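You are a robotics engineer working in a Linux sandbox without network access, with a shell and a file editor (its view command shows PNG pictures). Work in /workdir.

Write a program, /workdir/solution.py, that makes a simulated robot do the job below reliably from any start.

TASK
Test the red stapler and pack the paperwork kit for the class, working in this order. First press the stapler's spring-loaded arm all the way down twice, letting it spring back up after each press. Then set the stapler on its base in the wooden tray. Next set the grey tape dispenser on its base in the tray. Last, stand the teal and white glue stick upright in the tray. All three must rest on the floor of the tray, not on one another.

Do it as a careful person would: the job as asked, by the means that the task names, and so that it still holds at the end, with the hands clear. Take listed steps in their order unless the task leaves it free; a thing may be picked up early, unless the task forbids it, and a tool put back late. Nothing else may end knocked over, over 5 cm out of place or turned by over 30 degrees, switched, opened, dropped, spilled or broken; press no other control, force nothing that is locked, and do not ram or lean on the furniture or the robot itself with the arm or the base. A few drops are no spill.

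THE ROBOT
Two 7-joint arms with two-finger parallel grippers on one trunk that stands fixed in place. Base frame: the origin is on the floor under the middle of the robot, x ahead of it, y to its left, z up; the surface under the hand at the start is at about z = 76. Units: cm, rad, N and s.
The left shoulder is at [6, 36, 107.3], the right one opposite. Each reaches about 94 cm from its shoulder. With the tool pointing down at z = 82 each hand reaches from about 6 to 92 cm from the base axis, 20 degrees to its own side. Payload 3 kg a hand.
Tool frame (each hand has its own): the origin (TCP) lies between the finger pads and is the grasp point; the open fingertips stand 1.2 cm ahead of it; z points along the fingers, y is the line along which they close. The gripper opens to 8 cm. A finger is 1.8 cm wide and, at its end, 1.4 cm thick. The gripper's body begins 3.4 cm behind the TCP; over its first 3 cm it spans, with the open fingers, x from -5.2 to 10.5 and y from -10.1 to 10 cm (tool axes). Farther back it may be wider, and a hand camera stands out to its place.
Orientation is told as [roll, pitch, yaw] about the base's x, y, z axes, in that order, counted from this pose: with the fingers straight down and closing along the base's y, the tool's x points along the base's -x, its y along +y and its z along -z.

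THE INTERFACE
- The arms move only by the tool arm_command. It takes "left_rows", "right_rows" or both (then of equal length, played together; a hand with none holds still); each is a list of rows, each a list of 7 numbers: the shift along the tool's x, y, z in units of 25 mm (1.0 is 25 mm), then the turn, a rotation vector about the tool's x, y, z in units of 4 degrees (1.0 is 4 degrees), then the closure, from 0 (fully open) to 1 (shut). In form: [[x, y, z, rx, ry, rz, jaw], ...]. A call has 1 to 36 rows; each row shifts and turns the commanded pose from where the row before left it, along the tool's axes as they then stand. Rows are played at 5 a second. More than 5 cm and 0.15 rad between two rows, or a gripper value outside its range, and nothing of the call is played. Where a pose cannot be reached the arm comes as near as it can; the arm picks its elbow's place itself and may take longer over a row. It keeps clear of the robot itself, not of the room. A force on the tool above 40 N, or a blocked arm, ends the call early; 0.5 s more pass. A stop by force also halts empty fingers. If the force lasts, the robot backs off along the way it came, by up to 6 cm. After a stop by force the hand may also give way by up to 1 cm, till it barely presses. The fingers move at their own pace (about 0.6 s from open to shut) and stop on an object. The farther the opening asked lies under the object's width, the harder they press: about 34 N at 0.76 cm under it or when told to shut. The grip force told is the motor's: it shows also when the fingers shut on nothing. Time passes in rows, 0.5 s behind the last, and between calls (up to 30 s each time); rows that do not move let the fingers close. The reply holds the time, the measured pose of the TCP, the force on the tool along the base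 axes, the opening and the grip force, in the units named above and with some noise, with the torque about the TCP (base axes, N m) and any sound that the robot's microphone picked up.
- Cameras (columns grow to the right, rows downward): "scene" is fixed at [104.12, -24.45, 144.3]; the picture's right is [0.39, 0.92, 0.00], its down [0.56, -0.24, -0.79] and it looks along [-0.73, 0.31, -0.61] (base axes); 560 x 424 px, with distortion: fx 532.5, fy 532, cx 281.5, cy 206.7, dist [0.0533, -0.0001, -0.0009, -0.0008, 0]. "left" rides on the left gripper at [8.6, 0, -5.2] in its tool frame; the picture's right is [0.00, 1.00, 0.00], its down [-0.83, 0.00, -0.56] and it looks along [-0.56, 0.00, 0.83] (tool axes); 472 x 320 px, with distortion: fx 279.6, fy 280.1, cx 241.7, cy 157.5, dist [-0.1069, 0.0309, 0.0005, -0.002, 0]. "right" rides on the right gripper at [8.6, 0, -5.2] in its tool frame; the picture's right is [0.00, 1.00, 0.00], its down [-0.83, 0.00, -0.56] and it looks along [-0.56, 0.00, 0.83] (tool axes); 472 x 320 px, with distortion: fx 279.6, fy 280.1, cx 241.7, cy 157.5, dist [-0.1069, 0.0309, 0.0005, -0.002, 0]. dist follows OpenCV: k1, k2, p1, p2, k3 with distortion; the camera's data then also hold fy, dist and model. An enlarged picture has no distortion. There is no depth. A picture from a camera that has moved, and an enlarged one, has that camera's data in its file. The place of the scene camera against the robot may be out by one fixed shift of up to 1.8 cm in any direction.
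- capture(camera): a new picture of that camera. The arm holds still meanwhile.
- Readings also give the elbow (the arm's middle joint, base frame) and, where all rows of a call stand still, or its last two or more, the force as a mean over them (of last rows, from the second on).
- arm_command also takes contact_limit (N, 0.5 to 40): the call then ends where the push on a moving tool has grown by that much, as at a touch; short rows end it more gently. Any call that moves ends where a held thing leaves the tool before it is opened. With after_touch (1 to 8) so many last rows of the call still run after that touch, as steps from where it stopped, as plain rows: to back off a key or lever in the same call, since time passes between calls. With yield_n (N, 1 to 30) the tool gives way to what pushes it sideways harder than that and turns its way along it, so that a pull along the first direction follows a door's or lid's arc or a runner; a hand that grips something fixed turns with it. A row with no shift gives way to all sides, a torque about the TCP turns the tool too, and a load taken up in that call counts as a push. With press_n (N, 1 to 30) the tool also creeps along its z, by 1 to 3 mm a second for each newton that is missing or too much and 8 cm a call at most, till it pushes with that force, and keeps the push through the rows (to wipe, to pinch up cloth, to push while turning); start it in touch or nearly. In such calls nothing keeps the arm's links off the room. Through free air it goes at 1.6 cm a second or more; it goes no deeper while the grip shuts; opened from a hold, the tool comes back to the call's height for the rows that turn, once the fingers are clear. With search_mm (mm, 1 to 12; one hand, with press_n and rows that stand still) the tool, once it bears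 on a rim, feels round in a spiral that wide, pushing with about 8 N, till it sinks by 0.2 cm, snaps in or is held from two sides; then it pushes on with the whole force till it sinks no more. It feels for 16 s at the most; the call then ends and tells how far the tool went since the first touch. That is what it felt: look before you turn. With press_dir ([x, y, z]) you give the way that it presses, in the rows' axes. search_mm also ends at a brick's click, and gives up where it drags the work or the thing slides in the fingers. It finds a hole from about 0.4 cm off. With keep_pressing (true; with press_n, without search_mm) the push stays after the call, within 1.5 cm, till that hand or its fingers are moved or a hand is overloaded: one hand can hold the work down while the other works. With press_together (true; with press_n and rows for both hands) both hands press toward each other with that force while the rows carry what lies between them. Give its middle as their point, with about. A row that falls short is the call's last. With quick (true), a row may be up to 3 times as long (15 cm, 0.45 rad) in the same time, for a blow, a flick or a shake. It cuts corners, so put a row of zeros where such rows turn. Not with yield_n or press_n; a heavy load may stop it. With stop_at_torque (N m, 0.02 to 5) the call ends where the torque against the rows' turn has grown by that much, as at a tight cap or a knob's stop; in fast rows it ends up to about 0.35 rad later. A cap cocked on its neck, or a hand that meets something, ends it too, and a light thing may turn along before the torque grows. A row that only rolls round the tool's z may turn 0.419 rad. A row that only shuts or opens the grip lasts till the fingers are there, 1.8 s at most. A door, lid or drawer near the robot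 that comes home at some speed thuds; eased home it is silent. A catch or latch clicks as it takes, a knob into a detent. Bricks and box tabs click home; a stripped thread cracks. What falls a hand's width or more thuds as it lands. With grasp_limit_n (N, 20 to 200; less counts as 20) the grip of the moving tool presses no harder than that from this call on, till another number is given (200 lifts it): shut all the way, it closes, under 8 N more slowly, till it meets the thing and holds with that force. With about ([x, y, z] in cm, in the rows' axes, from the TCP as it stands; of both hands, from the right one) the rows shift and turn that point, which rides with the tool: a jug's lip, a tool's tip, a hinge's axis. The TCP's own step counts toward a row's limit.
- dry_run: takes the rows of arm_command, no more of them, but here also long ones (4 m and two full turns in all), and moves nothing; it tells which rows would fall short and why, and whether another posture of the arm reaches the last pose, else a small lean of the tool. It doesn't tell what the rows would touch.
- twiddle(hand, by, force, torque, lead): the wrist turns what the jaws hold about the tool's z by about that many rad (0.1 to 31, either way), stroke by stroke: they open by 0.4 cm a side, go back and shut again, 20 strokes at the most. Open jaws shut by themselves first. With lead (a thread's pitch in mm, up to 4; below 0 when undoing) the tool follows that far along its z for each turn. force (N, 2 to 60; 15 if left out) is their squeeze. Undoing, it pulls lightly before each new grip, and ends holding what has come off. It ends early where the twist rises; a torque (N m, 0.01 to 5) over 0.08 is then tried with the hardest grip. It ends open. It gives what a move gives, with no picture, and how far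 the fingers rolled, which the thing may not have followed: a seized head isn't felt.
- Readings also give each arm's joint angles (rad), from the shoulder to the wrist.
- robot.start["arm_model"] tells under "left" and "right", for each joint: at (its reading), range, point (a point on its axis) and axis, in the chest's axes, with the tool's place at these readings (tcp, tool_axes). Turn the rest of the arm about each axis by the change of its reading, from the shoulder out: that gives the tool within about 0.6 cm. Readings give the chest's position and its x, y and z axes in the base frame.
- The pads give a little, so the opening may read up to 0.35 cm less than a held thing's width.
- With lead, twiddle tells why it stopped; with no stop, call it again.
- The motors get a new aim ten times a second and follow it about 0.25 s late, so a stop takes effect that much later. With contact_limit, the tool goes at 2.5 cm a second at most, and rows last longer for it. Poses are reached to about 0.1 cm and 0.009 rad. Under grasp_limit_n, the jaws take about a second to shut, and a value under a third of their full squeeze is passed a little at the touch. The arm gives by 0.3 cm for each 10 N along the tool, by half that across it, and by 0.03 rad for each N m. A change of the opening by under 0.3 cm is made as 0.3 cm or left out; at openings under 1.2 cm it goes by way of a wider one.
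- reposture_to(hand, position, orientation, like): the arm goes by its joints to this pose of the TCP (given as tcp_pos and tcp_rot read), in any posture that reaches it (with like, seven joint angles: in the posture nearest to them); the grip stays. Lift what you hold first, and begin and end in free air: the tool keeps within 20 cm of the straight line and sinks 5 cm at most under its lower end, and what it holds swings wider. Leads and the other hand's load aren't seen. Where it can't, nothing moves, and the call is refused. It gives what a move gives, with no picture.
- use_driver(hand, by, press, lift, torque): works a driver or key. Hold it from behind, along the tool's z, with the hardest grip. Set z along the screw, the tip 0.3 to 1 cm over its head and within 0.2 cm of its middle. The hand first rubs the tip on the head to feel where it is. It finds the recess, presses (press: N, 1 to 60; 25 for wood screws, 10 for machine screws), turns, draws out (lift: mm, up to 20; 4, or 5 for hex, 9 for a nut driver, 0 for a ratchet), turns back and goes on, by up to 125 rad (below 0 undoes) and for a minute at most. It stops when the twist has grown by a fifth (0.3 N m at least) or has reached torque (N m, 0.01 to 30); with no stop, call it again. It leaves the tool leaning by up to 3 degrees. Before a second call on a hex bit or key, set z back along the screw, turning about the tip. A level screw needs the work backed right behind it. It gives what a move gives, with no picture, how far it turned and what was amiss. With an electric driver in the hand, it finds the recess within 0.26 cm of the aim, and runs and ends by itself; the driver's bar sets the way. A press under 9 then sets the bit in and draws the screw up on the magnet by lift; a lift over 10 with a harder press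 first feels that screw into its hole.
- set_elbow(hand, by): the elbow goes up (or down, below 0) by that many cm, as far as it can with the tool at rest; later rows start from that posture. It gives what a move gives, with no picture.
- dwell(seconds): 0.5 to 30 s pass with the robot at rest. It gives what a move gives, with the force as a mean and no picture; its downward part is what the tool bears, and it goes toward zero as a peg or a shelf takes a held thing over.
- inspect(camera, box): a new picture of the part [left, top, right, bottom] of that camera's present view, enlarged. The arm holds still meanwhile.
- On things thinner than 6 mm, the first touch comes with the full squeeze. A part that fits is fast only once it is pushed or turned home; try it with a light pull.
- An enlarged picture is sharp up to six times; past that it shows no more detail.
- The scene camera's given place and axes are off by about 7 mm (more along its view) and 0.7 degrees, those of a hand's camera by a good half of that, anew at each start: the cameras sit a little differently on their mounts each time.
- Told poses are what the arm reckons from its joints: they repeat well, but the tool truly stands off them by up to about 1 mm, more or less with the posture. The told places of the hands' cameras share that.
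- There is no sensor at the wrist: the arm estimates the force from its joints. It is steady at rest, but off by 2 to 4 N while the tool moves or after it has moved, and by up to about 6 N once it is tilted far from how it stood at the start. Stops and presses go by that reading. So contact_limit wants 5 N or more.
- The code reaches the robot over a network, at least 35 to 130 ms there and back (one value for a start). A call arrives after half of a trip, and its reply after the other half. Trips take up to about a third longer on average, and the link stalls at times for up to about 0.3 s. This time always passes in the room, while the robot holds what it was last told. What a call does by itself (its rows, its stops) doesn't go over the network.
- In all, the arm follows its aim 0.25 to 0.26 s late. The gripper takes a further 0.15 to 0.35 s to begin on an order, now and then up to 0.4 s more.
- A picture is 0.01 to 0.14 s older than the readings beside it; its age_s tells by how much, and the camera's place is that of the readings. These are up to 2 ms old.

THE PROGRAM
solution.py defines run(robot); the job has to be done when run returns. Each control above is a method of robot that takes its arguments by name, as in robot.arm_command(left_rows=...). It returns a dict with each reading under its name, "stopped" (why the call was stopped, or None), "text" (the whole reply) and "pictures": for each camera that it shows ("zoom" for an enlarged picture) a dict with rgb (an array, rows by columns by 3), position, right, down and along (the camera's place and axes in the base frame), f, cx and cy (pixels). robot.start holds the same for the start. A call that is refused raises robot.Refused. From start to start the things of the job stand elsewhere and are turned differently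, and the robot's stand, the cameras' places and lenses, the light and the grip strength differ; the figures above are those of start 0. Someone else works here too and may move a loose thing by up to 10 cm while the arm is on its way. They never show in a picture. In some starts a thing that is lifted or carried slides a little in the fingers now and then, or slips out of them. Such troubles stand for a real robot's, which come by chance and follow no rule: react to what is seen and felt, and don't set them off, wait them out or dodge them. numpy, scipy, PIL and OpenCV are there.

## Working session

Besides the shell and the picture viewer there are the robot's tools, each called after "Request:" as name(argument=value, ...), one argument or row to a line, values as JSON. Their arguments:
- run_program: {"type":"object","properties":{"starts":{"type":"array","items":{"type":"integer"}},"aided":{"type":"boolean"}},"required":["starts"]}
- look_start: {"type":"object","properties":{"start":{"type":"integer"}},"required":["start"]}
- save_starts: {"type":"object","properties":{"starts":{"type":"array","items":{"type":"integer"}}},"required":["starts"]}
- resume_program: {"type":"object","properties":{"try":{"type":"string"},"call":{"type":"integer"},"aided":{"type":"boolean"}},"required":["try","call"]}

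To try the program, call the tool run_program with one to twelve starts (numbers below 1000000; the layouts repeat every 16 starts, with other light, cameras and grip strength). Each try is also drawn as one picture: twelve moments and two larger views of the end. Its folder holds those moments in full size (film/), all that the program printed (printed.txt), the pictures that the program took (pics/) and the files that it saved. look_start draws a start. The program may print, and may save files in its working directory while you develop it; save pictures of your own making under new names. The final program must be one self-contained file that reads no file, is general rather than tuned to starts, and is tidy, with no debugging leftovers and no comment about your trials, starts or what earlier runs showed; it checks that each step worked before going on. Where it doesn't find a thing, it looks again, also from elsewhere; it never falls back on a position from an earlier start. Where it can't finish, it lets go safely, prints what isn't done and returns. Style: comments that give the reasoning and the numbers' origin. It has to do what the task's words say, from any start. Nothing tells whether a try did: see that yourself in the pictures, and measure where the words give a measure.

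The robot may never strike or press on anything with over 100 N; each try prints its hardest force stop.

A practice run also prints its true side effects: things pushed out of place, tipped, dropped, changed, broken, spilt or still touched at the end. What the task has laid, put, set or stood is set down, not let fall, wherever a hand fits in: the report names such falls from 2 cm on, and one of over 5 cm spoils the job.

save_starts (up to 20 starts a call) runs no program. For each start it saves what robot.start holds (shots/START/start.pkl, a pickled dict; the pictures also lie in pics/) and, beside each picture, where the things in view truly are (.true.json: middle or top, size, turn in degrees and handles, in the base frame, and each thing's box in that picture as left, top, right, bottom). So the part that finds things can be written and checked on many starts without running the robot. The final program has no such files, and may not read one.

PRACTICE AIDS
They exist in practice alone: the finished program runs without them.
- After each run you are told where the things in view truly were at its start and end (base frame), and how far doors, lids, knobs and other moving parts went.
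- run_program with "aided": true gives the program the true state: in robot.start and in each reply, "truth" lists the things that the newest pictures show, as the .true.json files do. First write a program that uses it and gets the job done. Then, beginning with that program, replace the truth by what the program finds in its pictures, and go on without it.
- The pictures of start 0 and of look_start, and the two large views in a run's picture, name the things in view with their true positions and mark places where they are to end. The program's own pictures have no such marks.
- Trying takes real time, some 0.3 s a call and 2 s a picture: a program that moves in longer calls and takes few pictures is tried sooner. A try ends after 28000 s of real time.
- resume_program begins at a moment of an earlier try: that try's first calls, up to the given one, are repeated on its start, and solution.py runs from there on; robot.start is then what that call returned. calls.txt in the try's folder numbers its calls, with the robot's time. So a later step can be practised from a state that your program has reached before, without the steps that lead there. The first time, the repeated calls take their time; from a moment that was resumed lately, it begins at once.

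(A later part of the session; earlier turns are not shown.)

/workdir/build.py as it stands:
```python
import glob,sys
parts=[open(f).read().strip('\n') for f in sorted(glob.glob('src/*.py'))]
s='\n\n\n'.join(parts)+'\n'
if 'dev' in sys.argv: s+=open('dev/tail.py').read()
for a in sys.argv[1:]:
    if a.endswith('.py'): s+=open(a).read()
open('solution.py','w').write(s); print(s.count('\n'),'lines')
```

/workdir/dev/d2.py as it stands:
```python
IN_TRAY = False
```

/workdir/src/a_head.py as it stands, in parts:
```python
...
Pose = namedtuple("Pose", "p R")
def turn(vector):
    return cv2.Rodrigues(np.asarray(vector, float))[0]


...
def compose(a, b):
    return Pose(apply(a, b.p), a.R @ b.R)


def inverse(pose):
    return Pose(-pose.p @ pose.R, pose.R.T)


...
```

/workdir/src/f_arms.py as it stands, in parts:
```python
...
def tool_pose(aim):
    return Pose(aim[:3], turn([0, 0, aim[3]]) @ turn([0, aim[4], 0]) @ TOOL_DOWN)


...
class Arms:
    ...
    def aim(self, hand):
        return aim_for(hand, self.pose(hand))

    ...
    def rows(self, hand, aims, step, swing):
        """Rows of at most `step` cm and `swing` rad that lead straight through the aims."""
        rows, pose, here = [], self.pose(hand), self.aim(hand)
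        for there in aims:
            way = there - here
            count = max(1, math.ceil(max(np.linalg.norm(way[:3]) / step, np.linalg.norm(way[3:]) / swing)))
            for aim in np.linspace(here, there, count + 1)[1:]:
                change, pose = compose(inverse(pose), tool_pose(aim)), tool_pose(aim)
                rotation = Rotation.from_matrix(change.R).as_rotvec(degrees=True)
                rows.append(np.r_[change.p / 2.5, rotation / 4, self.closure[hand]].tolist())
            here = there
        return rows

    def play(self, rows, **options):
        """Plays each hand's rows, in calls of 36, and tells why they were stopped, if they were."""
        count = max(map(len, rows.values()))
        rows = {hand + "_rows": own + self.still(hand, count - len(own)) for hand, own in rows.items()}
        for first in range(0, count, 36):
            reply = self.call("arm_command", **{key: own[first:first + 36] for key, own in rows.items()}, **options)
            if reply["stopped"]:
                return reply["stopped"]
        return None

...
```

Request:
run_program(
  starts=[112,113,114,115,116,117],
  aided=true,
)

```text
start 112: the program ran to its end; ended at 201 s after 147 calls; force stops 0; side effects: none; picture: runs/017_start112/film.png
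truly, at the start (base frame, cm): stapler arm middle [54.6, 26.8, 80.1], turned to -0.0 degrees (shut 0.0, open 9.0); stapler middle [54.6, 26.7, 77.6], turned 110.0 degrees; tray top [48.2, 5.0, 76.6], turned -86.0 degrees; tape dispenser middle [45.8, -25.1, 79.6], turned -133.0 degrees; glue stick middle [67.1, 12.2, 80.8], turned -77.0 degrees; braided zip pull middle [72.4, -10.1, 76.4], turned 8.0 degrees; braided zip pull middle [72.4, -4.9, 76.4], turned -6.0 degrees; wooden project tray middle [48.2, 5.0, 77.4], turned -86.0 degrees; flip lid middle [81.8, -4.9, 80.9], turned to -0.0 degrees (shut 0.0, open 140.0); bead jar lid middle [69.0, 60.0, 84.4], turned -90.0 degrees; flip lid middle [83.2, -4.8, 80.9], turned to -0.0 degrees (shut 0.0, open 140.0); pale pink bead box middle [81.8, -5.0, 78.4], turned -85.0 degrees; receipt pad middle [74.0, -30.0, 76.4], turned -90.0 degrees; flip lid middle [84.5, -4.6, 80.9], turned to -0.0 degrees (shut 0.0, open 140.0); silver bead box middle [83.2, -5.0, 78.4], turned -87.0 degrees; flip lid middle [85.8, -4.7, 80.9], turned to -0.0 degrees (shut 0.0, open 140.0)
truly, at the end (base frame, cm): stapler arm middle [53.3, 2.8, 80.7], turned to -0.0 degrees (shut 0.0, open 9.0); stapler middle [53.3, 2.7, 78.2], turned 94.0 degrees; tray top [48.2, 5.0, 76.6], turned -86.0 degrees; tape dispenser middle [44.7, 2.3, 80.2], turned -86.0 degrees; glue stick middle [47.4, 13.3, 81.4], turned -47.0 degrees; bead jar middle [69.0, 60.0, 80.4], turned -90.0 degrees; bead jar middle [69.0, 69.0, 80.4], turned -90.0 degrees
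truly, parts that move: stapler arm turns from 0 (shut) to 9 (open) degrees: -0 at the start, -0 to 9 on the way, -0 at the end; flip lid turns from 0 (shut) to 140 (open) degrees: -0 at the start, -0 to -0 on the way, -0 at the end; flip lid turns from 0 (shut) to 140 (open) degrees: -0 at the start, -0 to -0 on the way, -0 at the end; flip lid turns from 0 (shut) to 140 (open) degrees: -0 at the start, -0 to -0 on the way, -0 at the end; flip lid turns from 0 (shut) to 140 (open) degrees: -0 at the start, -0 to -0 on the way, -0 at the end; flip lid turns from 0 (shut) to 140 (open) degrees: -0 at the start, -0 to -0 on the way, -0 at the end
88 123.5 Setback: toppled (injected)
147 200.5 Done: the stapler is tested and the kit is packed.

start 113: the program ran to its end; ended at 124 s after 105 calls; force stops 0; side effects: glue tipped; glue stick was let fall 4 cm into its place; picture: runs/017_start113/film.png
truly, at the start (base frame, cm): stapler arm middle [54.5, 25.1, 80.1], turned to -0.0 degrees (shut 0.0, open 9.0); stapler middle [54.5, 25.2, 77.6], turned -109.0 degrees; tray top [57.7, -4.2, 76.6], turned 118.0 degrees; tape dispenser middle [50.5, -31.4, 79.6], turned -91.0 degrees; glue stick middle [63.6, 15.3, 80.8], turned -61.0 degrees; wooden project tray middle [57.7, -4.2, 77.4], turned 118.0 degrees; braided zip pull middle [77.4, -20.1, 76.4], turned 8.0 degrees; braided zip pull middle [77.4, -14.9, 76.4], turned -6.0 degrees; flip lid middle [86.8, -14.9, 80.9], turned to -0.0 degrees (shut 0.0, open 140.0); flip lid middle [88.2, -14.8, 80.9], turned to -0.0 degrees (shut 0.0, open 140.0); pale pink bead box middle [86.8, -15.0, 78.4], turned -85.0 degrees; bead jar lid middle [74.0, 50.0, 84.4], turned -90.0 degrees;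 flip lid middle [89.5, -14.6, 80.9], turned to -0.0 degrees (shut 0.0, open 140.0); silver bead box middle [88.2, -15.0, 78.4], turned -87.0 degrees; flip lid middle [90.8, -14.7, 80.9], turned to -0.0 degrees (shut 0.0, open 140.0); peach bead box middle [89.5, -14.8, 78.4], turned -85.0 degrees
truly, at the end (base frame, cm): stapler arm middle [63.2, -4.6, 80.7], turned to -0.0 degrees (shut 0.0, open 9.0); stapler middle [63.2, -4.4, 78.2], turned -62.0 degrees; tape dispenser middle [55.6, -8.3, 80.2], turned -62.0 degrees; glue stick middle [65.6, 9.8, 77.3], turned -174.0 degrees; wooden project tray middle [57.7, -4.2, 77.4], turned 118.0 degrees; pattern handout middle [89.5, 17.7, 76.0], its own corners [[73.8, 26.9, 76.0], [75.6, 6.0, 76.3], [105.2, 8.4, 76.0], [103.4, 29.3, 76.0]], 100% lying open; braided zip pull middle [77.4, -14.9, 76.4], turned -6.0 degrees; pattern handout middle [87.8, 30.4, 76.0], its own corners [[74.1, 42.3, 76.0], [72.0, 21.4, 76.0], [101.6, 18.6, 76.5], [103.6, 39.5, 76.0]], 100% lying open; navy thread spool middle [93.8, -2.8, 78.6], turned -90.0 degrees; navy thread spool middle [91.8, -6.5, 78.6], turned 38.0 degrees; braided zip pull middle [77.4, -20.1, 76.4], turned 8.0 degrees; flip lid middle [86.8, -14.9, 80.9], turned to -0.0 degrees (shut 0.0, open 140.0); pale pink bead box middle [86.8, -15.0, 78.4], turned -85.0 degrees; flip lid middle [88.2, -14.8, 80.9], turned to -0.0 degrees (shut 0.0, open 140.0); silver bead box middle [88.2, -15.0, 78.4], turned -87.0 degrees; peach bead box middle [89.5, -14.8, 78.4], turned -85.0 degrees
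truly, parts that move: stapler arm turns from 0 (shut) to 9 (open) degrees: -0 at the start, -0 to 9 on the way, -0 at the end; flip lid turns from 0 (shut) to 140 (open) degrees: -0 at the start, -0 to -0 on the way, -0 at the end; flip lid turns from 0 (shut) to 140 (open) degrees: -0 at the start, -0 to -0 on the way, -0 at the end; flip lid turns from 0 (shut) to 140 (open) degrees: -0 at the start, -0 to -0 on the way, -0 at the end; flip lid turns from 0 (shut) to 140 (open) degrees: -0 at the start, -0 to -0 on the way, -0 at the end; flip lid turns from 0 (shut) to 140 (open) degrees: -0 at the start, -0 to -0 on the way, -0 at the end; purple lighter key slides from 0 (shut) to 5 (open) mm: -0 at the start, -0 to -0 on the way, -0 at the end
89 116.5 Setback: toppled (injected)
90 117.3 Setback: arm_command was refused: row 1 steps farther than a row can; nothing moved
91 118.2 Setback: arm_command was refused: row 1 steps farther than a row can; nothing moved
92 119.0 Setback: arm_command was refused: row 1 steps farther than a row can; nothing moved
93 119.9 Setback: arm_command was refused: row 1 steps farther than a row can; nothing moved
94 120.8 Setback: arm_command was refused: row 1 steps farther than a row can; nothing moved
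95 121.7 Setback: arm_command was refused: row 1 steps farther than a row can; nothing moved
96 122.5 Setback: arm_command was refused: row 1 steps farther than a row can; nothing moved
97 123.4 Stopped, as the glue stick gave one setback after another. Not done: set the glue stick in the tray.

start 114: the program ran to its end; ended at 125 s after 104 calls; force stops 0; side effects: glue tipped; glue stick was let fall 4 cm into its place; picture: runs/017_start114/film.png
truly, at the start (base frame, cm): stapler arm middle [61.4, 29.0, 80.1], turned to -0.0 degrees (shut 0.0, open 9.0); stapler middle [61.5, 29.1, 77.6], turned -130.0 degrees; tray top [54.4, -1.3, 76.6], turned 59.0 degrees; tape dispenser middle [60.4, -25.9, 79.6], turned -111.0 degrees; glue stick middle [87.7, 10.5, 80.8], turned -179.0 degrees; wooden project tray middle [54.4, -1.3, 77.4], turned 59.0 degrees; braided zip pull middle [77.4, -10.1, 76.4], turned 8.0 degrees; braided zip pull middle [77.4, -4.9, 76.4], turned -6.0 degrees; flip lid middle [86.8, -4.9, 80.9], turned to -0.0 degrees (shut 0.0, open 140.0); flip lid middle [88.2, -4.8, 80.9], turned to -0.0 degrees (shut 0.0, open 140.0); pattern handout middle [89.5, 27.7, 76.0], its own corners [[73.8, 36.9, 76.0], [75.6, 16.0, 76.3], [105.2, 18.4, 76.0], [103.4, 39.3, 76.0]], 100% lying open; pale pink bead box middle [86.8, -5.0, 78.4], turned -85.0 degrees; receipt pad middle [79.0, -30.0, 76.4], turned -90.0 degrees; pattern handout middle [87.8, 40.4, 76.0], its own corners [[74.1, 52.3, 76.0], [72.0, 31.4, 76.0], [101.6, 28.6, 76.5], [103.6, 49.5, 76.0]], 100% lying open; flip lid middle [89.5, -4.6, 80.9], turned to -0.0 degrees (shut 0.0, open 140.0); silver bead box middle [88.2, -5.0, 78.4], turned -87.0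 degrees
truly, at the end (base frame, cm): stapler arm middle [48.8, -1.0, 80.7], turned to -0.0 degrees (shut 0.0, open 9.0); stapler middle [48.9, -0.9, 78.2], turned -122.0 degrees; tape dispenser middle [56.3, -5.4, 80.2], turned -122.0 degrees; glue stick middle [84.8, 15.5, 77.3], turned -147.0 degrees; navy thread spool middle [93.8, 7.2, 78.6], turned -90.0 degrees; navy thread spool middle [91.8, 3.5, 78.6], turned 38.0 degrees; turquoise thread spool middle [97.7, 7.3, 78.6], turned -49.0 degrees; teal thread spool middle [95.8, 3.8, 78.6], turned -110.0 degrees; lighter middle [101.3, 14.5, 76.6], turned 47.0 degrees; pattern handout middle [89.5, 27.7, 76.0], its own corners [[73.8, 36.9, 76.0], [75.6, 16.0, 76.3], [105.2, 18.4, 76.0], [103.4, 39.3, 76.0]], 100% lying open; flip lid middle [86.8, -4.9, 80.9], turned to -0.0 degrees (shut 0.0, open 140.0); flip lid middle [88.2, -4.8, 80.9], turned to -0.0 degrees (shut 0.0, open 140.0); flip lid middle [89.5, -4.6, 80.9], turned to -0.0 degrees (shut 0.0, open 140.0); flip lid middle [90.8, -4.7, 80.9], turned to -0.0 degrees (shut 0.0, open 140.0); pale pink bead box middle [86.8, -5.0, 78.4], turned -85.0 degrees; peach bead box middle [89.5, -4.8, 78.4], turned -85.0 degrees
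truly, parts that move: stapler arm turns from 0 (shut) to 9 (open) degrees: -0 at the start, -0 to 9 on the way, -0 at the end; flip lid turns from 0 (shut) to 140 (open) degrees: -0 at the start, -0 to -0 on the way, -0 at the end; flip lid turns from 0 (shut) to 140 (open) degrees: -0 at the start, -0 to -0 on the way, -0 at the end; flip lid turns from 0 (shut) to 140 (open) degrees: -0 at the start, -0 to -0 on the way, -0 at the end; flip lid turns from 0 (shut) to 140 (open) degrees: -0 at the start, -0 to -0 on the way, -0 at the end; purple lighter key slides from 0 (shut) to 5 (open) mm: -0 at the start, -0 to -0 on the way, -0 at the end; flip lid turns from 0 (shut) to 140 (open) degrees: -0 at the start, -0 to -0 on the way, -0 at the end
88 118.2 Setback: toppled (injected)
89 119.0 Setback: arm_command was refused: row 1 steps farther than a row can; nothing moved
90 119.8 Setback: arm_command was refused: row 1 steps farther than a row can; nothing moved
91 120.6 Setback: arm_command was refused: row 1 steps farther than a row can; nothing moved
92 121.4 Setback: arm_command was refused: row 1 steps farther than a row can; nothing moved
93 122.4 Setback: arm_command was refused: row 1 steps farther than a row can; nothing moved
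94 123.2 Setback: arm_command was refused: row 1 steps farther than a row can; nothing moved
95 124.1 Setback: arm_command was refused: row 1 steps farther than a row can; nothing moved
96 124.9 Stopped, as the glue stick gave one setback after another. Not done: set the glue stick in the tray.

start 115: the program ran to its end; ended at 125 s after 103 calls; force stops 0; side effects: glue tipped; glue stick was let fall 4 cm into its place; picture: runs/017_start115/film.png
truly, at the start (base frame, cm): stapler arm middle [48.9, 12.5, 80.1], turned to -0.0 degrees (shut 0.0, open 9.0); stapler middle [49.0, 12.6, 77.6], turned -114.0 degrees; tray top [50.9, -6.7, 76.6], turned -176.0 degrees; tape dispenser middle [52.5, -29.6, 79.6], turned -68.0 degrees; glue stick middle [66.8, 10.0, 80.8], turned 154.0 degrees; receipt pad middle [74.0, -35.0, 76.4], turned -90.0 degrees; braided zip pull middle [72.4, -15.1, 76.4], turned 8.0 degrees; braided zip pull middle [72.4, -9.9, 76.4], turned -6.0 degrees; wooden project tray middle [50.9, -6.7, 77.4], turned -176.0 degrees; flip lid middle [81.8, -9.9, 80.9], turned to -0.0 degrees (shut 0.0, open 140.0); flip lid middle [83.2, -9.8, 80.9], turned to -0.0 degrees (shut 0.0, open 140.0); bead jar lid middle [69.0, 55.0, 84.4], turned -90.0 degrees; pale pink bead box middle [81.8, -10.0, 78.4], turned -85.0 degrees; flip lid middle [84.5, -9.6, 80.9], turned to -0.0 degrees (shut 0.0, open 140.0); silver bead box middle [83.2, -10.0, 78.4], turned -87.0 degrees; flip lid middle [85.8, -9.7, 80.9], turned to -0.0 degrees (shut 0.0, open 140.0)
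truly, at the end (base frame, cm): stapler arm middle [47.8, -2.0, 80.7], turned to -0.0 degrees (shut 0.0, open 9.0); stapler middle [47.9, -2.0, 78.2], turned -176.0 degrees; tray top [50.9, -6.7, 76.6], turned -176.0 degrees; tape dispenser middle [48.6, -10.6, 80.2], turned -177.0 degrees; glue stick middle [63.9, 15.0, 77.3], turned -149.0 degrees; pattern handout middle [84.5, 22.7, 76.0], its own corners [[68.8, 31.9, 76.0], [70.6, 11.0, 76.3], [100.2, 13.4, 76.0], [98.4, 34.3, 76.0]], 100% lying open; braided zip pull middle [72.4, -9.9, 76.4], turned -6.0 degrees; wooden project tray middle [50.9, -6.7, 77.4], turned -176.0 degrees; navy thread spool middle [86.8, -1.5, 78.6], turned 38.0 degrees; flip lid middle [81.8, -9.9, 80.9], turned to -0.0 degrees (shut 0.0, open 140.0); pale pink bead box middle [81.8, -10.0, 78.4], turned -85.0 degrees; flip lid middle [83.2, -9.8, 80.9], turned to -0.0 degrees (shut 0.0, open 140.0); braided zip pull middle [72.4, -15.1, 76.4], turned 8.0 degrees; silver bead box middle [83.2, -10.0, 78.4], turned -87.0 degrees; pattern handout middle [82.8, 35.4, 76.0], its own corners [[69.1, 47.3, 76.0], [67.0, 26.4, 76.0], [96.6, 23.6, 76.5], [98.6, 44.5, 76.0]], 100% lying open; peach bead box middle [84.5, -9.8, 78.4], turned -85.0 degrees
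truly, parts that move: stapler arm turns from 0 (shut) to 9 (open) degrees: -0 at the start, -0 to 9 on the way, -0 at the end; flip lid turns from 0 (shut) to 140 (open) degrees: -0 at the start, -0 to -0 on the way, -0 at the end; flip lid turns from 0 (shut) to 140 (open) degrees: -0 at the start, -0 to -0 on the way, -0 at the end; flip lid turns from 0 (shut) to 140 (open) degrees: -0 at the start, -0 to -0 on the way, -0 at the end; flip lid turns from 0 (shut) to 140 (open) degrees: -0 at the start, -0 to -0 on the way, -0 at the end
87 118.2 Setback: toppled (injected)
88 119.0 Setback: arm_command was refused: row 1 steps farther than a row can; nothing moved
89 119.9 Setback: arm_command was refused: row 1 steps farther than a row can; nothing moved
90 120.8 Setback: arm_command was refused: row 1 steps farther than a row can; nothing moved
91 121.7 Setback: arm_command was refused: row 1 steps farther than a row can; nothing moved
92 122.6 Setback: arm_command was refused: row 1 steps farther than a row can; nothing moved
93 123.5 Setback: arm_command was refused: row 1 steps farther than a row can; nothing moved
94 124.4 Setback: arm_command was refused: row 1 steps farther than a row can; nothing moved
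95 125.2 Stopped, as the glue stick gave one setback after another. Not done: set the glue stick in the tray.

start 116: the program ran to its end; ended at 204 s after 149 calls; force stops 0; side effects: none; picture: runs/017_start116/film.png
truly, at the start (base frame, cm): stapler arm middle [59.4, 35.9, 80.1], turned to -0.0 degrees (shut 0.0, open 9.0); stapler middle [59.3, 35.8, 77.6], turned 23.0 degrees; tray top [51.3, 0.4, 76.6], turned -94.0 degrees; tape dispenser middle [51.9, -29.9, 79.6], turned 89.0 degrees; glue stick middle [66.4, 20.0, 80.8], turned -2.0 degrees; bead jar lid middle [74.0, 55.0, 84.4], turned -90.0 degrees; braided zip pull middle [77.4, -15.1, 76.4], turned 8.0 degrees; bead jar middle [74.0, 55.0, 80.4], turned -90.0 degrees; braided zip pull middle [77.4, -9.9, 76.4], turned -6.0 degrees; flip lid middle [86.8, -9.9, 80.9], turned to -0.0 degrees (shut 0.0, open 140.0); flip lid middle [88.2, -9.8, 80.9], turned to -0.0 degrees (shut 0.0, open 140.0); receipt pad middle [79.0, -35.0, 76.4], turned -90.0 degrees; bead jar lid middle [74.0, 64.0, 84.4], turned -90.0 degrees; flip lid middle [89.5, -9.6, 80.9], turned to -0.0 degrees (shut 0.0, open 140.0); pale pink bead box middle [86.8, -10.0, 78.4], turned -85.0 degrees; flip lid middle [90.8, -9.7, 80.9], turned to -0.0 degrees (shut 0.0, open 140.0)
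truly, at the end (base frame, cm): stapler arm middle [46.4, -2.0, 80.7], turned to -0.0 degrees (shut 0.0, open 9.0); stapler middle [46.4, -1.9, 78.2], turned -94.0 degrees; tray top [51.3, 0.4, 76.6], turned -94.0 degrees; tape dispenser middle [54.8, -2.5, 80.2], turned 86.0 degrees; glue stick middle [48.1, 9.2, 81.4], turned -171.0 degrees
truly, parts that move: stapler arm turns from 0 (shut) to 9 (open) degrees: -0 at the start, -0 to 9 on the way, -0 at the end; flip lid turns from 0 (shut) to 140 (open) degrees: -0 at the start, -0 to -0 on the way, -0 at the end; flip lid turns from 0 (shut) to 140 (open) degrees: -0 at the start, -0 to -0 on the way, -0 at the end; flip lid turns from 0 (shut) to 140 (open) degrees: -0 at the start, -0 to -0 on the way, -0 at the end; flip lid turns from 0 (shut) to 140 (open) degrees: -0 at the start, -0 to -0 on the way, -0 at the end; flip lid turns from 0 (shut) to 140 (open) degrees: -0 at the start, -0 to -0 on the way, -0 at the end; flip lid turns from 0 (shut) to 140 (open) degrees: -0 at the start, -0 to -0 on the way, -0 at the end
90 120.7 Setback: toppled (injected)
149 204.4 Done: the stapler is tested and the kit is packed.

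start 117: the program ran to its end; ended at 174 s after 142 calls; force stops 0; side effects: glue tipped; glue stick was let fall 4 cm into its place; picture: runs/017_start117/film.png
truly, at the start (base frame, cm): stapler arm middle [47.8, 28.5, 80.1], turned to -0.0 degrees (shut 0.0, open 9.0); stapler middle [47.9, 28.4, 77.6], turned 133.0 degrees; tray top [50.2, 6.3, 76.6], turned 106.0 degrees; tape dispenser middle [50.2, -19.1, 79.6], turned -108.0 degrees; glue stick middle [65.9, 6.2, 80.8], turned 76.0 degrees; braided zip pull middle [72.4, -10.1, 76.4], turned 8.0 degrees; braided zip pull middle [72.4, -4.9, 76.4], turned -6.0 degrees; flip lid middle [81.8, -4.9, 80.9], turned to -0.0 degrees (shut 0.0, open 140.0); flip lid middle [83.2, -4.8, 80.9], turned to -0.0 degrees (shut 0.0, open 140.0); flip lid middle [84.5, -4.6, 80.9], turned to -0.0 degrees (shut 0.0, open 140.0); pale pink bead box middle [81.8, -5.0, 78.4], turned -85.0 degrees; flip lid middle [85.8, -4.7, 80.9], turned to -0.0 degrees (shut 0.0, open 140.0); silver bead box middle [83.2, -5.0, 78.4], turned -87.0 degrees; peach bead box middle [84.5, -4.8, 78.4], turned -85.0 degrees; wooden project tray middle [50.2, 6.3, 77.4], turned 106.0 degrees; pale pink bead box middle [85.9, -4.8, 78.4], turned -86.0 degrees
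truly, at the end (base frame, cm): stapler arm middle [54.0, 10.4, 80.7], turned to -0.0 degrees (shut 0.0, open 9.0); stapler middle [54.0, 10.3, 78.2], turned 105.0 degrees; tray top [50.2, 6.3, 76.6], turned 106.0 degrees; tape dispenser middle [45.7, 7.9, 80.2], turned -74.0 degrees; glue stick middle [70.6, 2.3, 77.3], turned 53.0 degrees; braided zip pull middle [72.4, -4.9, 76.4], turned -6.0 degrees; braided zip pull middle [72.4, -10.1, 76.4], turned 8.0 degrees; pale pink bead box middle [81.8, -5.0, 78.4], turned -85.0 degrees; silver bead box middle [83.2, -5.0, 78.4], turned -87.0 degrees; navy thread spool middle [86.8, 3.5, 78.6], turned 38.0 degrees; peach bead box middle [84.5, -4.8, 78.4], turned -85.0 degrees; wooden project tray middle [50.2, 6.3, 77.4], turned 106.0 degrees; flip lid middle [85.8, -4.7, 80.9], turned to -0.0 degrees (shut 0.0, open 140.0); pale pink bead box middle [85.9, -4.8, 78.4], turned -86.0 degrees; navy thread spool middle [88.8, 7.2, 78.6], turned -90.0 degrees; teal thread spool middle [90.8, 3.8, 78.6], turned -110.0 degrees
truly, parts that move: stapler arm turns from 0 (shut) to 9 (open) degrees: -0 at the start, -0 to 9 on the way, -0 at the end; flip lid turns from 0 (shut) to 140 (open) degrees: -0 at the start, -0 to -0 on the way, -0 at the end; flip lid turns from 0 (shut) to 140 (open) degrees: -0 at the start, -0 to -0 on the way, -0 at the end; flip lid turns from 0 (shut) to 140 (open) degrees: -0 at the start, -0 to -0 on the way, -0 at the end; flip lid turns from 0 (shut) to 140 (open) degrees: -0 at the start, -0 to -0 on the way, -0 at the end; flip lid turns from 0 (shut) to 140 (open) degrees: -0 at the start, -0 to -0 on the way, -0 at the end
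66 83.8 Setback: the tape dispenser is not where it was
126 165.8 Setback: toppled (injected)
127 166.6 Setback: arm_command was refused: row 1 steps farther than a row can; nothing moved
128 167.6 Setback: arm_command was refused: row 1 steps farther than a row can; nothing moved
129 168.6 Setback: arm_command was refused: row 1 steps farther than a row can; nothing moved
130 169.6 Setback: arm_command was refused: row 1 steps farther than a row can; nothing moved
131 170.6 Setback: arm_command was refused: row 1 steps farther than a row can; nothing moved
132 171.6 Setback: arm_command was refused: row 1 steps farther than a row can; nothing moved
133 172.6 Setback: arm_command was refused: row 1 steps farther than a row can; nothing moved
134 173.6 Stopped, as the glue stick gave one setback after another. Not done: set the glue stick in the tray.
```

```bash
cd /workdir && python3 - <<'E'
p='src/f_arms.py'; s=open(p).read()
a=s.index('        rows, pose, here = []'); b=s.index('    def play')
s=s[:a]+'''        rows, pose, here = [], self.pose(hand), self.aim(hand)
        roll = Rotation.from_matrix(pose.R @ tool_pose(here).R.T).as_rotvec()   # any is taken out on the way
        for there in aims:
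            angle = np.linalg.norm(there[3:] - here[3:]) + np.linalg.norm(roll)
            count = max(1, math.ceil(max(np.linalg.norm(there[:3] - here[:3]) / step, angle / swing)))
            for share in np.linspace(0, 1, count + 1)[1:]:
                position, axes = tool_pose(here + share * (there - here))
                after = Pose(position, turn((1 - share) * roll) @ axes)
                change, pose = compose(inverse(pose), after), after
                rotation = Rotation.from_matrix(change.R).as_rotvec(degrees=True)
                rows.append(np.r_[change.p / 2.5, rotation / 4, self.closure[hand]].tolist())
            here, roll = there, np.zeros(3)
        return rows

'''+s[b:]
open(p,'w').write(s)
E
python3 build.py dev dev/topple.py dev/d2.py; sed -n '/INJECT/,$p' runs/017_start112/trace.txt | cut -c1-190; tail -1 runs/017_start116/trace.txt; grep -h pressed runs/017_*/trace.txt | awk '{printf "%.2f %s | ", $4, $7}'; grep -c thud runs/017_*/trace.txt
```

```text
1351 lines
88 123.5 TEXT INJECT topple [66.95 12.16 76.99]
88 123.5 PRINT Setback: toppled (injected)
88 123.5 > recover glue stick
90 125.6 > find glue stick
100 135.8   locate glue stick 0.74 (3.00) [67.03 11.16 77.17] tilt 90 up [ 0.07 -1.    0.  ] err [-0.03  0.03 -0.13] 0
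100 135.8 > inspect
110 146.1 > find tape dispenser
110 146.1   locate tape dispenser 0.75 (3.00) [44.66  2.31 76.6 ] tilt 0 up [0. 0. 1.] err [-0.04  0.01 -0.  ] 0
110 146.1 > find stapler
110 146.1   locate stapler 0.87 (3.00) [53.31  2.64 76.6 ] tilt 0 up [0. 0. 1.] err [ 0.01 -0.06 -0.  ] -1
110 146.1 > find tray
110 146.1   locate tray 0.91 (1.90) [48.12  5.05 76.  ] tilt 0 up [0. 0. 1.] err [-0.08  0.05  0.  ] -0
110 146.1 > pack glue stick
111 146.1 TEXT left hand would fall short: row 2 (row 2: the arm is stretched; short by 0.4 cm and 0.017 rad; another posture of the arm reaches the last pose)
112 146.1 TEXT left hand would fall short: row 2 (row 2: the arm is stretched; short by 0.4 cm and 0.017 rad; another posture of the arm reaches the last pose)
113 146.1 TEXT left hand would fall short: row 2 (row 2: the arm is stretched; short by 0.4 cm and 0.017 rad; another posture of the arm reaches the last pose)
114 146.1 TEXT left hand would fall short: row 2 (row 2: the arm is stretched; short by 0.4 cm and 0.017 rad; another posture of the arm reaches the last pose)
116 151.2 > pick right glue stick [67.55  3.88 77.72  1.64 -0.4 ]
118 155.4   fit confirm glue stick 0.82 (1.00) shift 0.30 err [ 0.11 -0.01 -0.13] 0
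120 156.6   fit confirm glue stick 0.78 (1.00) shift 0.07 err [ 0.15  0.01 -0.13] 0
121 159.8 feel False dz [-0.07  0.12  0.07] [-1.2, -0.2, 3.1]
122 159.8   fit confirm glue stick 0.87 (1.00) shift 0.22 err [ 0.07 -0.04 -0.13] 0
124 162.7 > carry
125 164.8 HELD glue stick [-2.01  0.05  1.5 ] tilt 90 [81.9, 84.8] 2.42
126 164.8   fit check_hold glue stick 0.70 (0.31) shift 0.08 err [ 0.05  0.04 -0.2 ] 0
126 164.8   fit check_tray tray 0.65 (0.27) shift 0.59 err [-0.22  0.34  0.  ] 1
127 168.4 SLID glue stick [-1.96  0.06  1.47] tilt 41 [84.5, 93.7] 2.42
128 168.4   fit check_hold glue stick 0.62 (0.29) shift 0.04 err [ 0.16  0.02 -0.11] 0
128 168.4   fit check_tray tray 0.96 (0.24) shift 0.22 err [ 0.05 -0.04  0.  ] -0
129 171.9 SLID glue stick [-2.    0.06  1.44] tilt 1 [81.6, 91.4] 2.42
130 171.9   fit check_hold glue stick 0.86 (0.33) shift 0.15 err [ 0.17 -0.13 -0.1 ] 0
130 171.9   fit check_tray tray 0.96 (0.15) shift 0.48 err [ 0.18 -0.04  0.  ] 0
130 171.9 > set_down [47.24 13.85 83.9   2.16  1.17]
131 177.5 feel True dz [-0.09 -0.07  0.55] [-0.1, 0.2, 0.2]
131 177.5 > let_go
135 181.7   fit confirm glue stick 0.93 (1.00) shift 0.21 err [-0.02 -0.19  0.05] 0
135 181.7   fit check_tray tray 0.96 (0.42) shift 0.27 err [ 0.08 -0.05  0.  ] -1
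135 181.7 > inspect
146 195.9 > find tape dispenser
146 195.9   locate tape dispenser 0.78 (3.00) [44.61  2.3  76.6 ] tilt 0 up [0. 0. 1.] err [-0.09  0.   -0.  ] -0
146 195.9 > find stapler
146 195.9   locate stapler 0.80 (3.00) [53.25  2.7  76.6 ] tilt 0 up [0. 0. 1.] err [-0.05  0.   -0.  ] -1
146 195.9 > find glue stick
146 195.9   locate glue stick 0.88 (3.00) [47.21 13.28 76.6 ] tilt 0 up [0. 0. 1.] err [-0.19 -0.02  0.05] 0
146 195.9 > find tray
146 195.9   locate tray 0.91 (1.82) [48.09  5.05 76.  ] tilt 0 up [0. 0. 1.] err [-0.11  0.05  0.  ] -0
147 200.5 PRINT Done: the stapler is tested and the kit is packed.
147 200.5 END cpu 10.6 {'stapler': ([53.3, 2.7, 78.2], 0), 'tape dispenser': ([44.7, 2.3, 80.2], 0), 'glue stick': ([47.4, 13.3, 81.4], 0), 'wooden project tray': ([48.2, 5.0, 77.4], 0)}
149 204.4 END cpu 10.8 {'stapler': ([46.4, -1.9, 78.2], 0), 'tape dispenser': ([54.8, -2.5, 80.2], 0), 'glue stick': ([48.1, 9.2, 81.4], 0), 'wooden project tray': ([51.3, 0.4, 77.4], 0)}
-0.05 14.9] | -0.06 13.8] | -0.02 13.3] | -0.06 16.7] | -0.01 11.6] | -0.04 14.1] | -0.01 18.0] | -0.03 15.1] | -0.03 14.2] | -0.02 16.6] | -0.05 16.8] | -0.05 12.8] | runs/017_start112/trace.txt:2
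runs/017_start113/trace.txt:2
runs/017_start114/trace.txt:2
runs/017_start115/trace.txt:2
runs/017_start116/trace.txt:2
runs/017_start117/trace.txt:2
```

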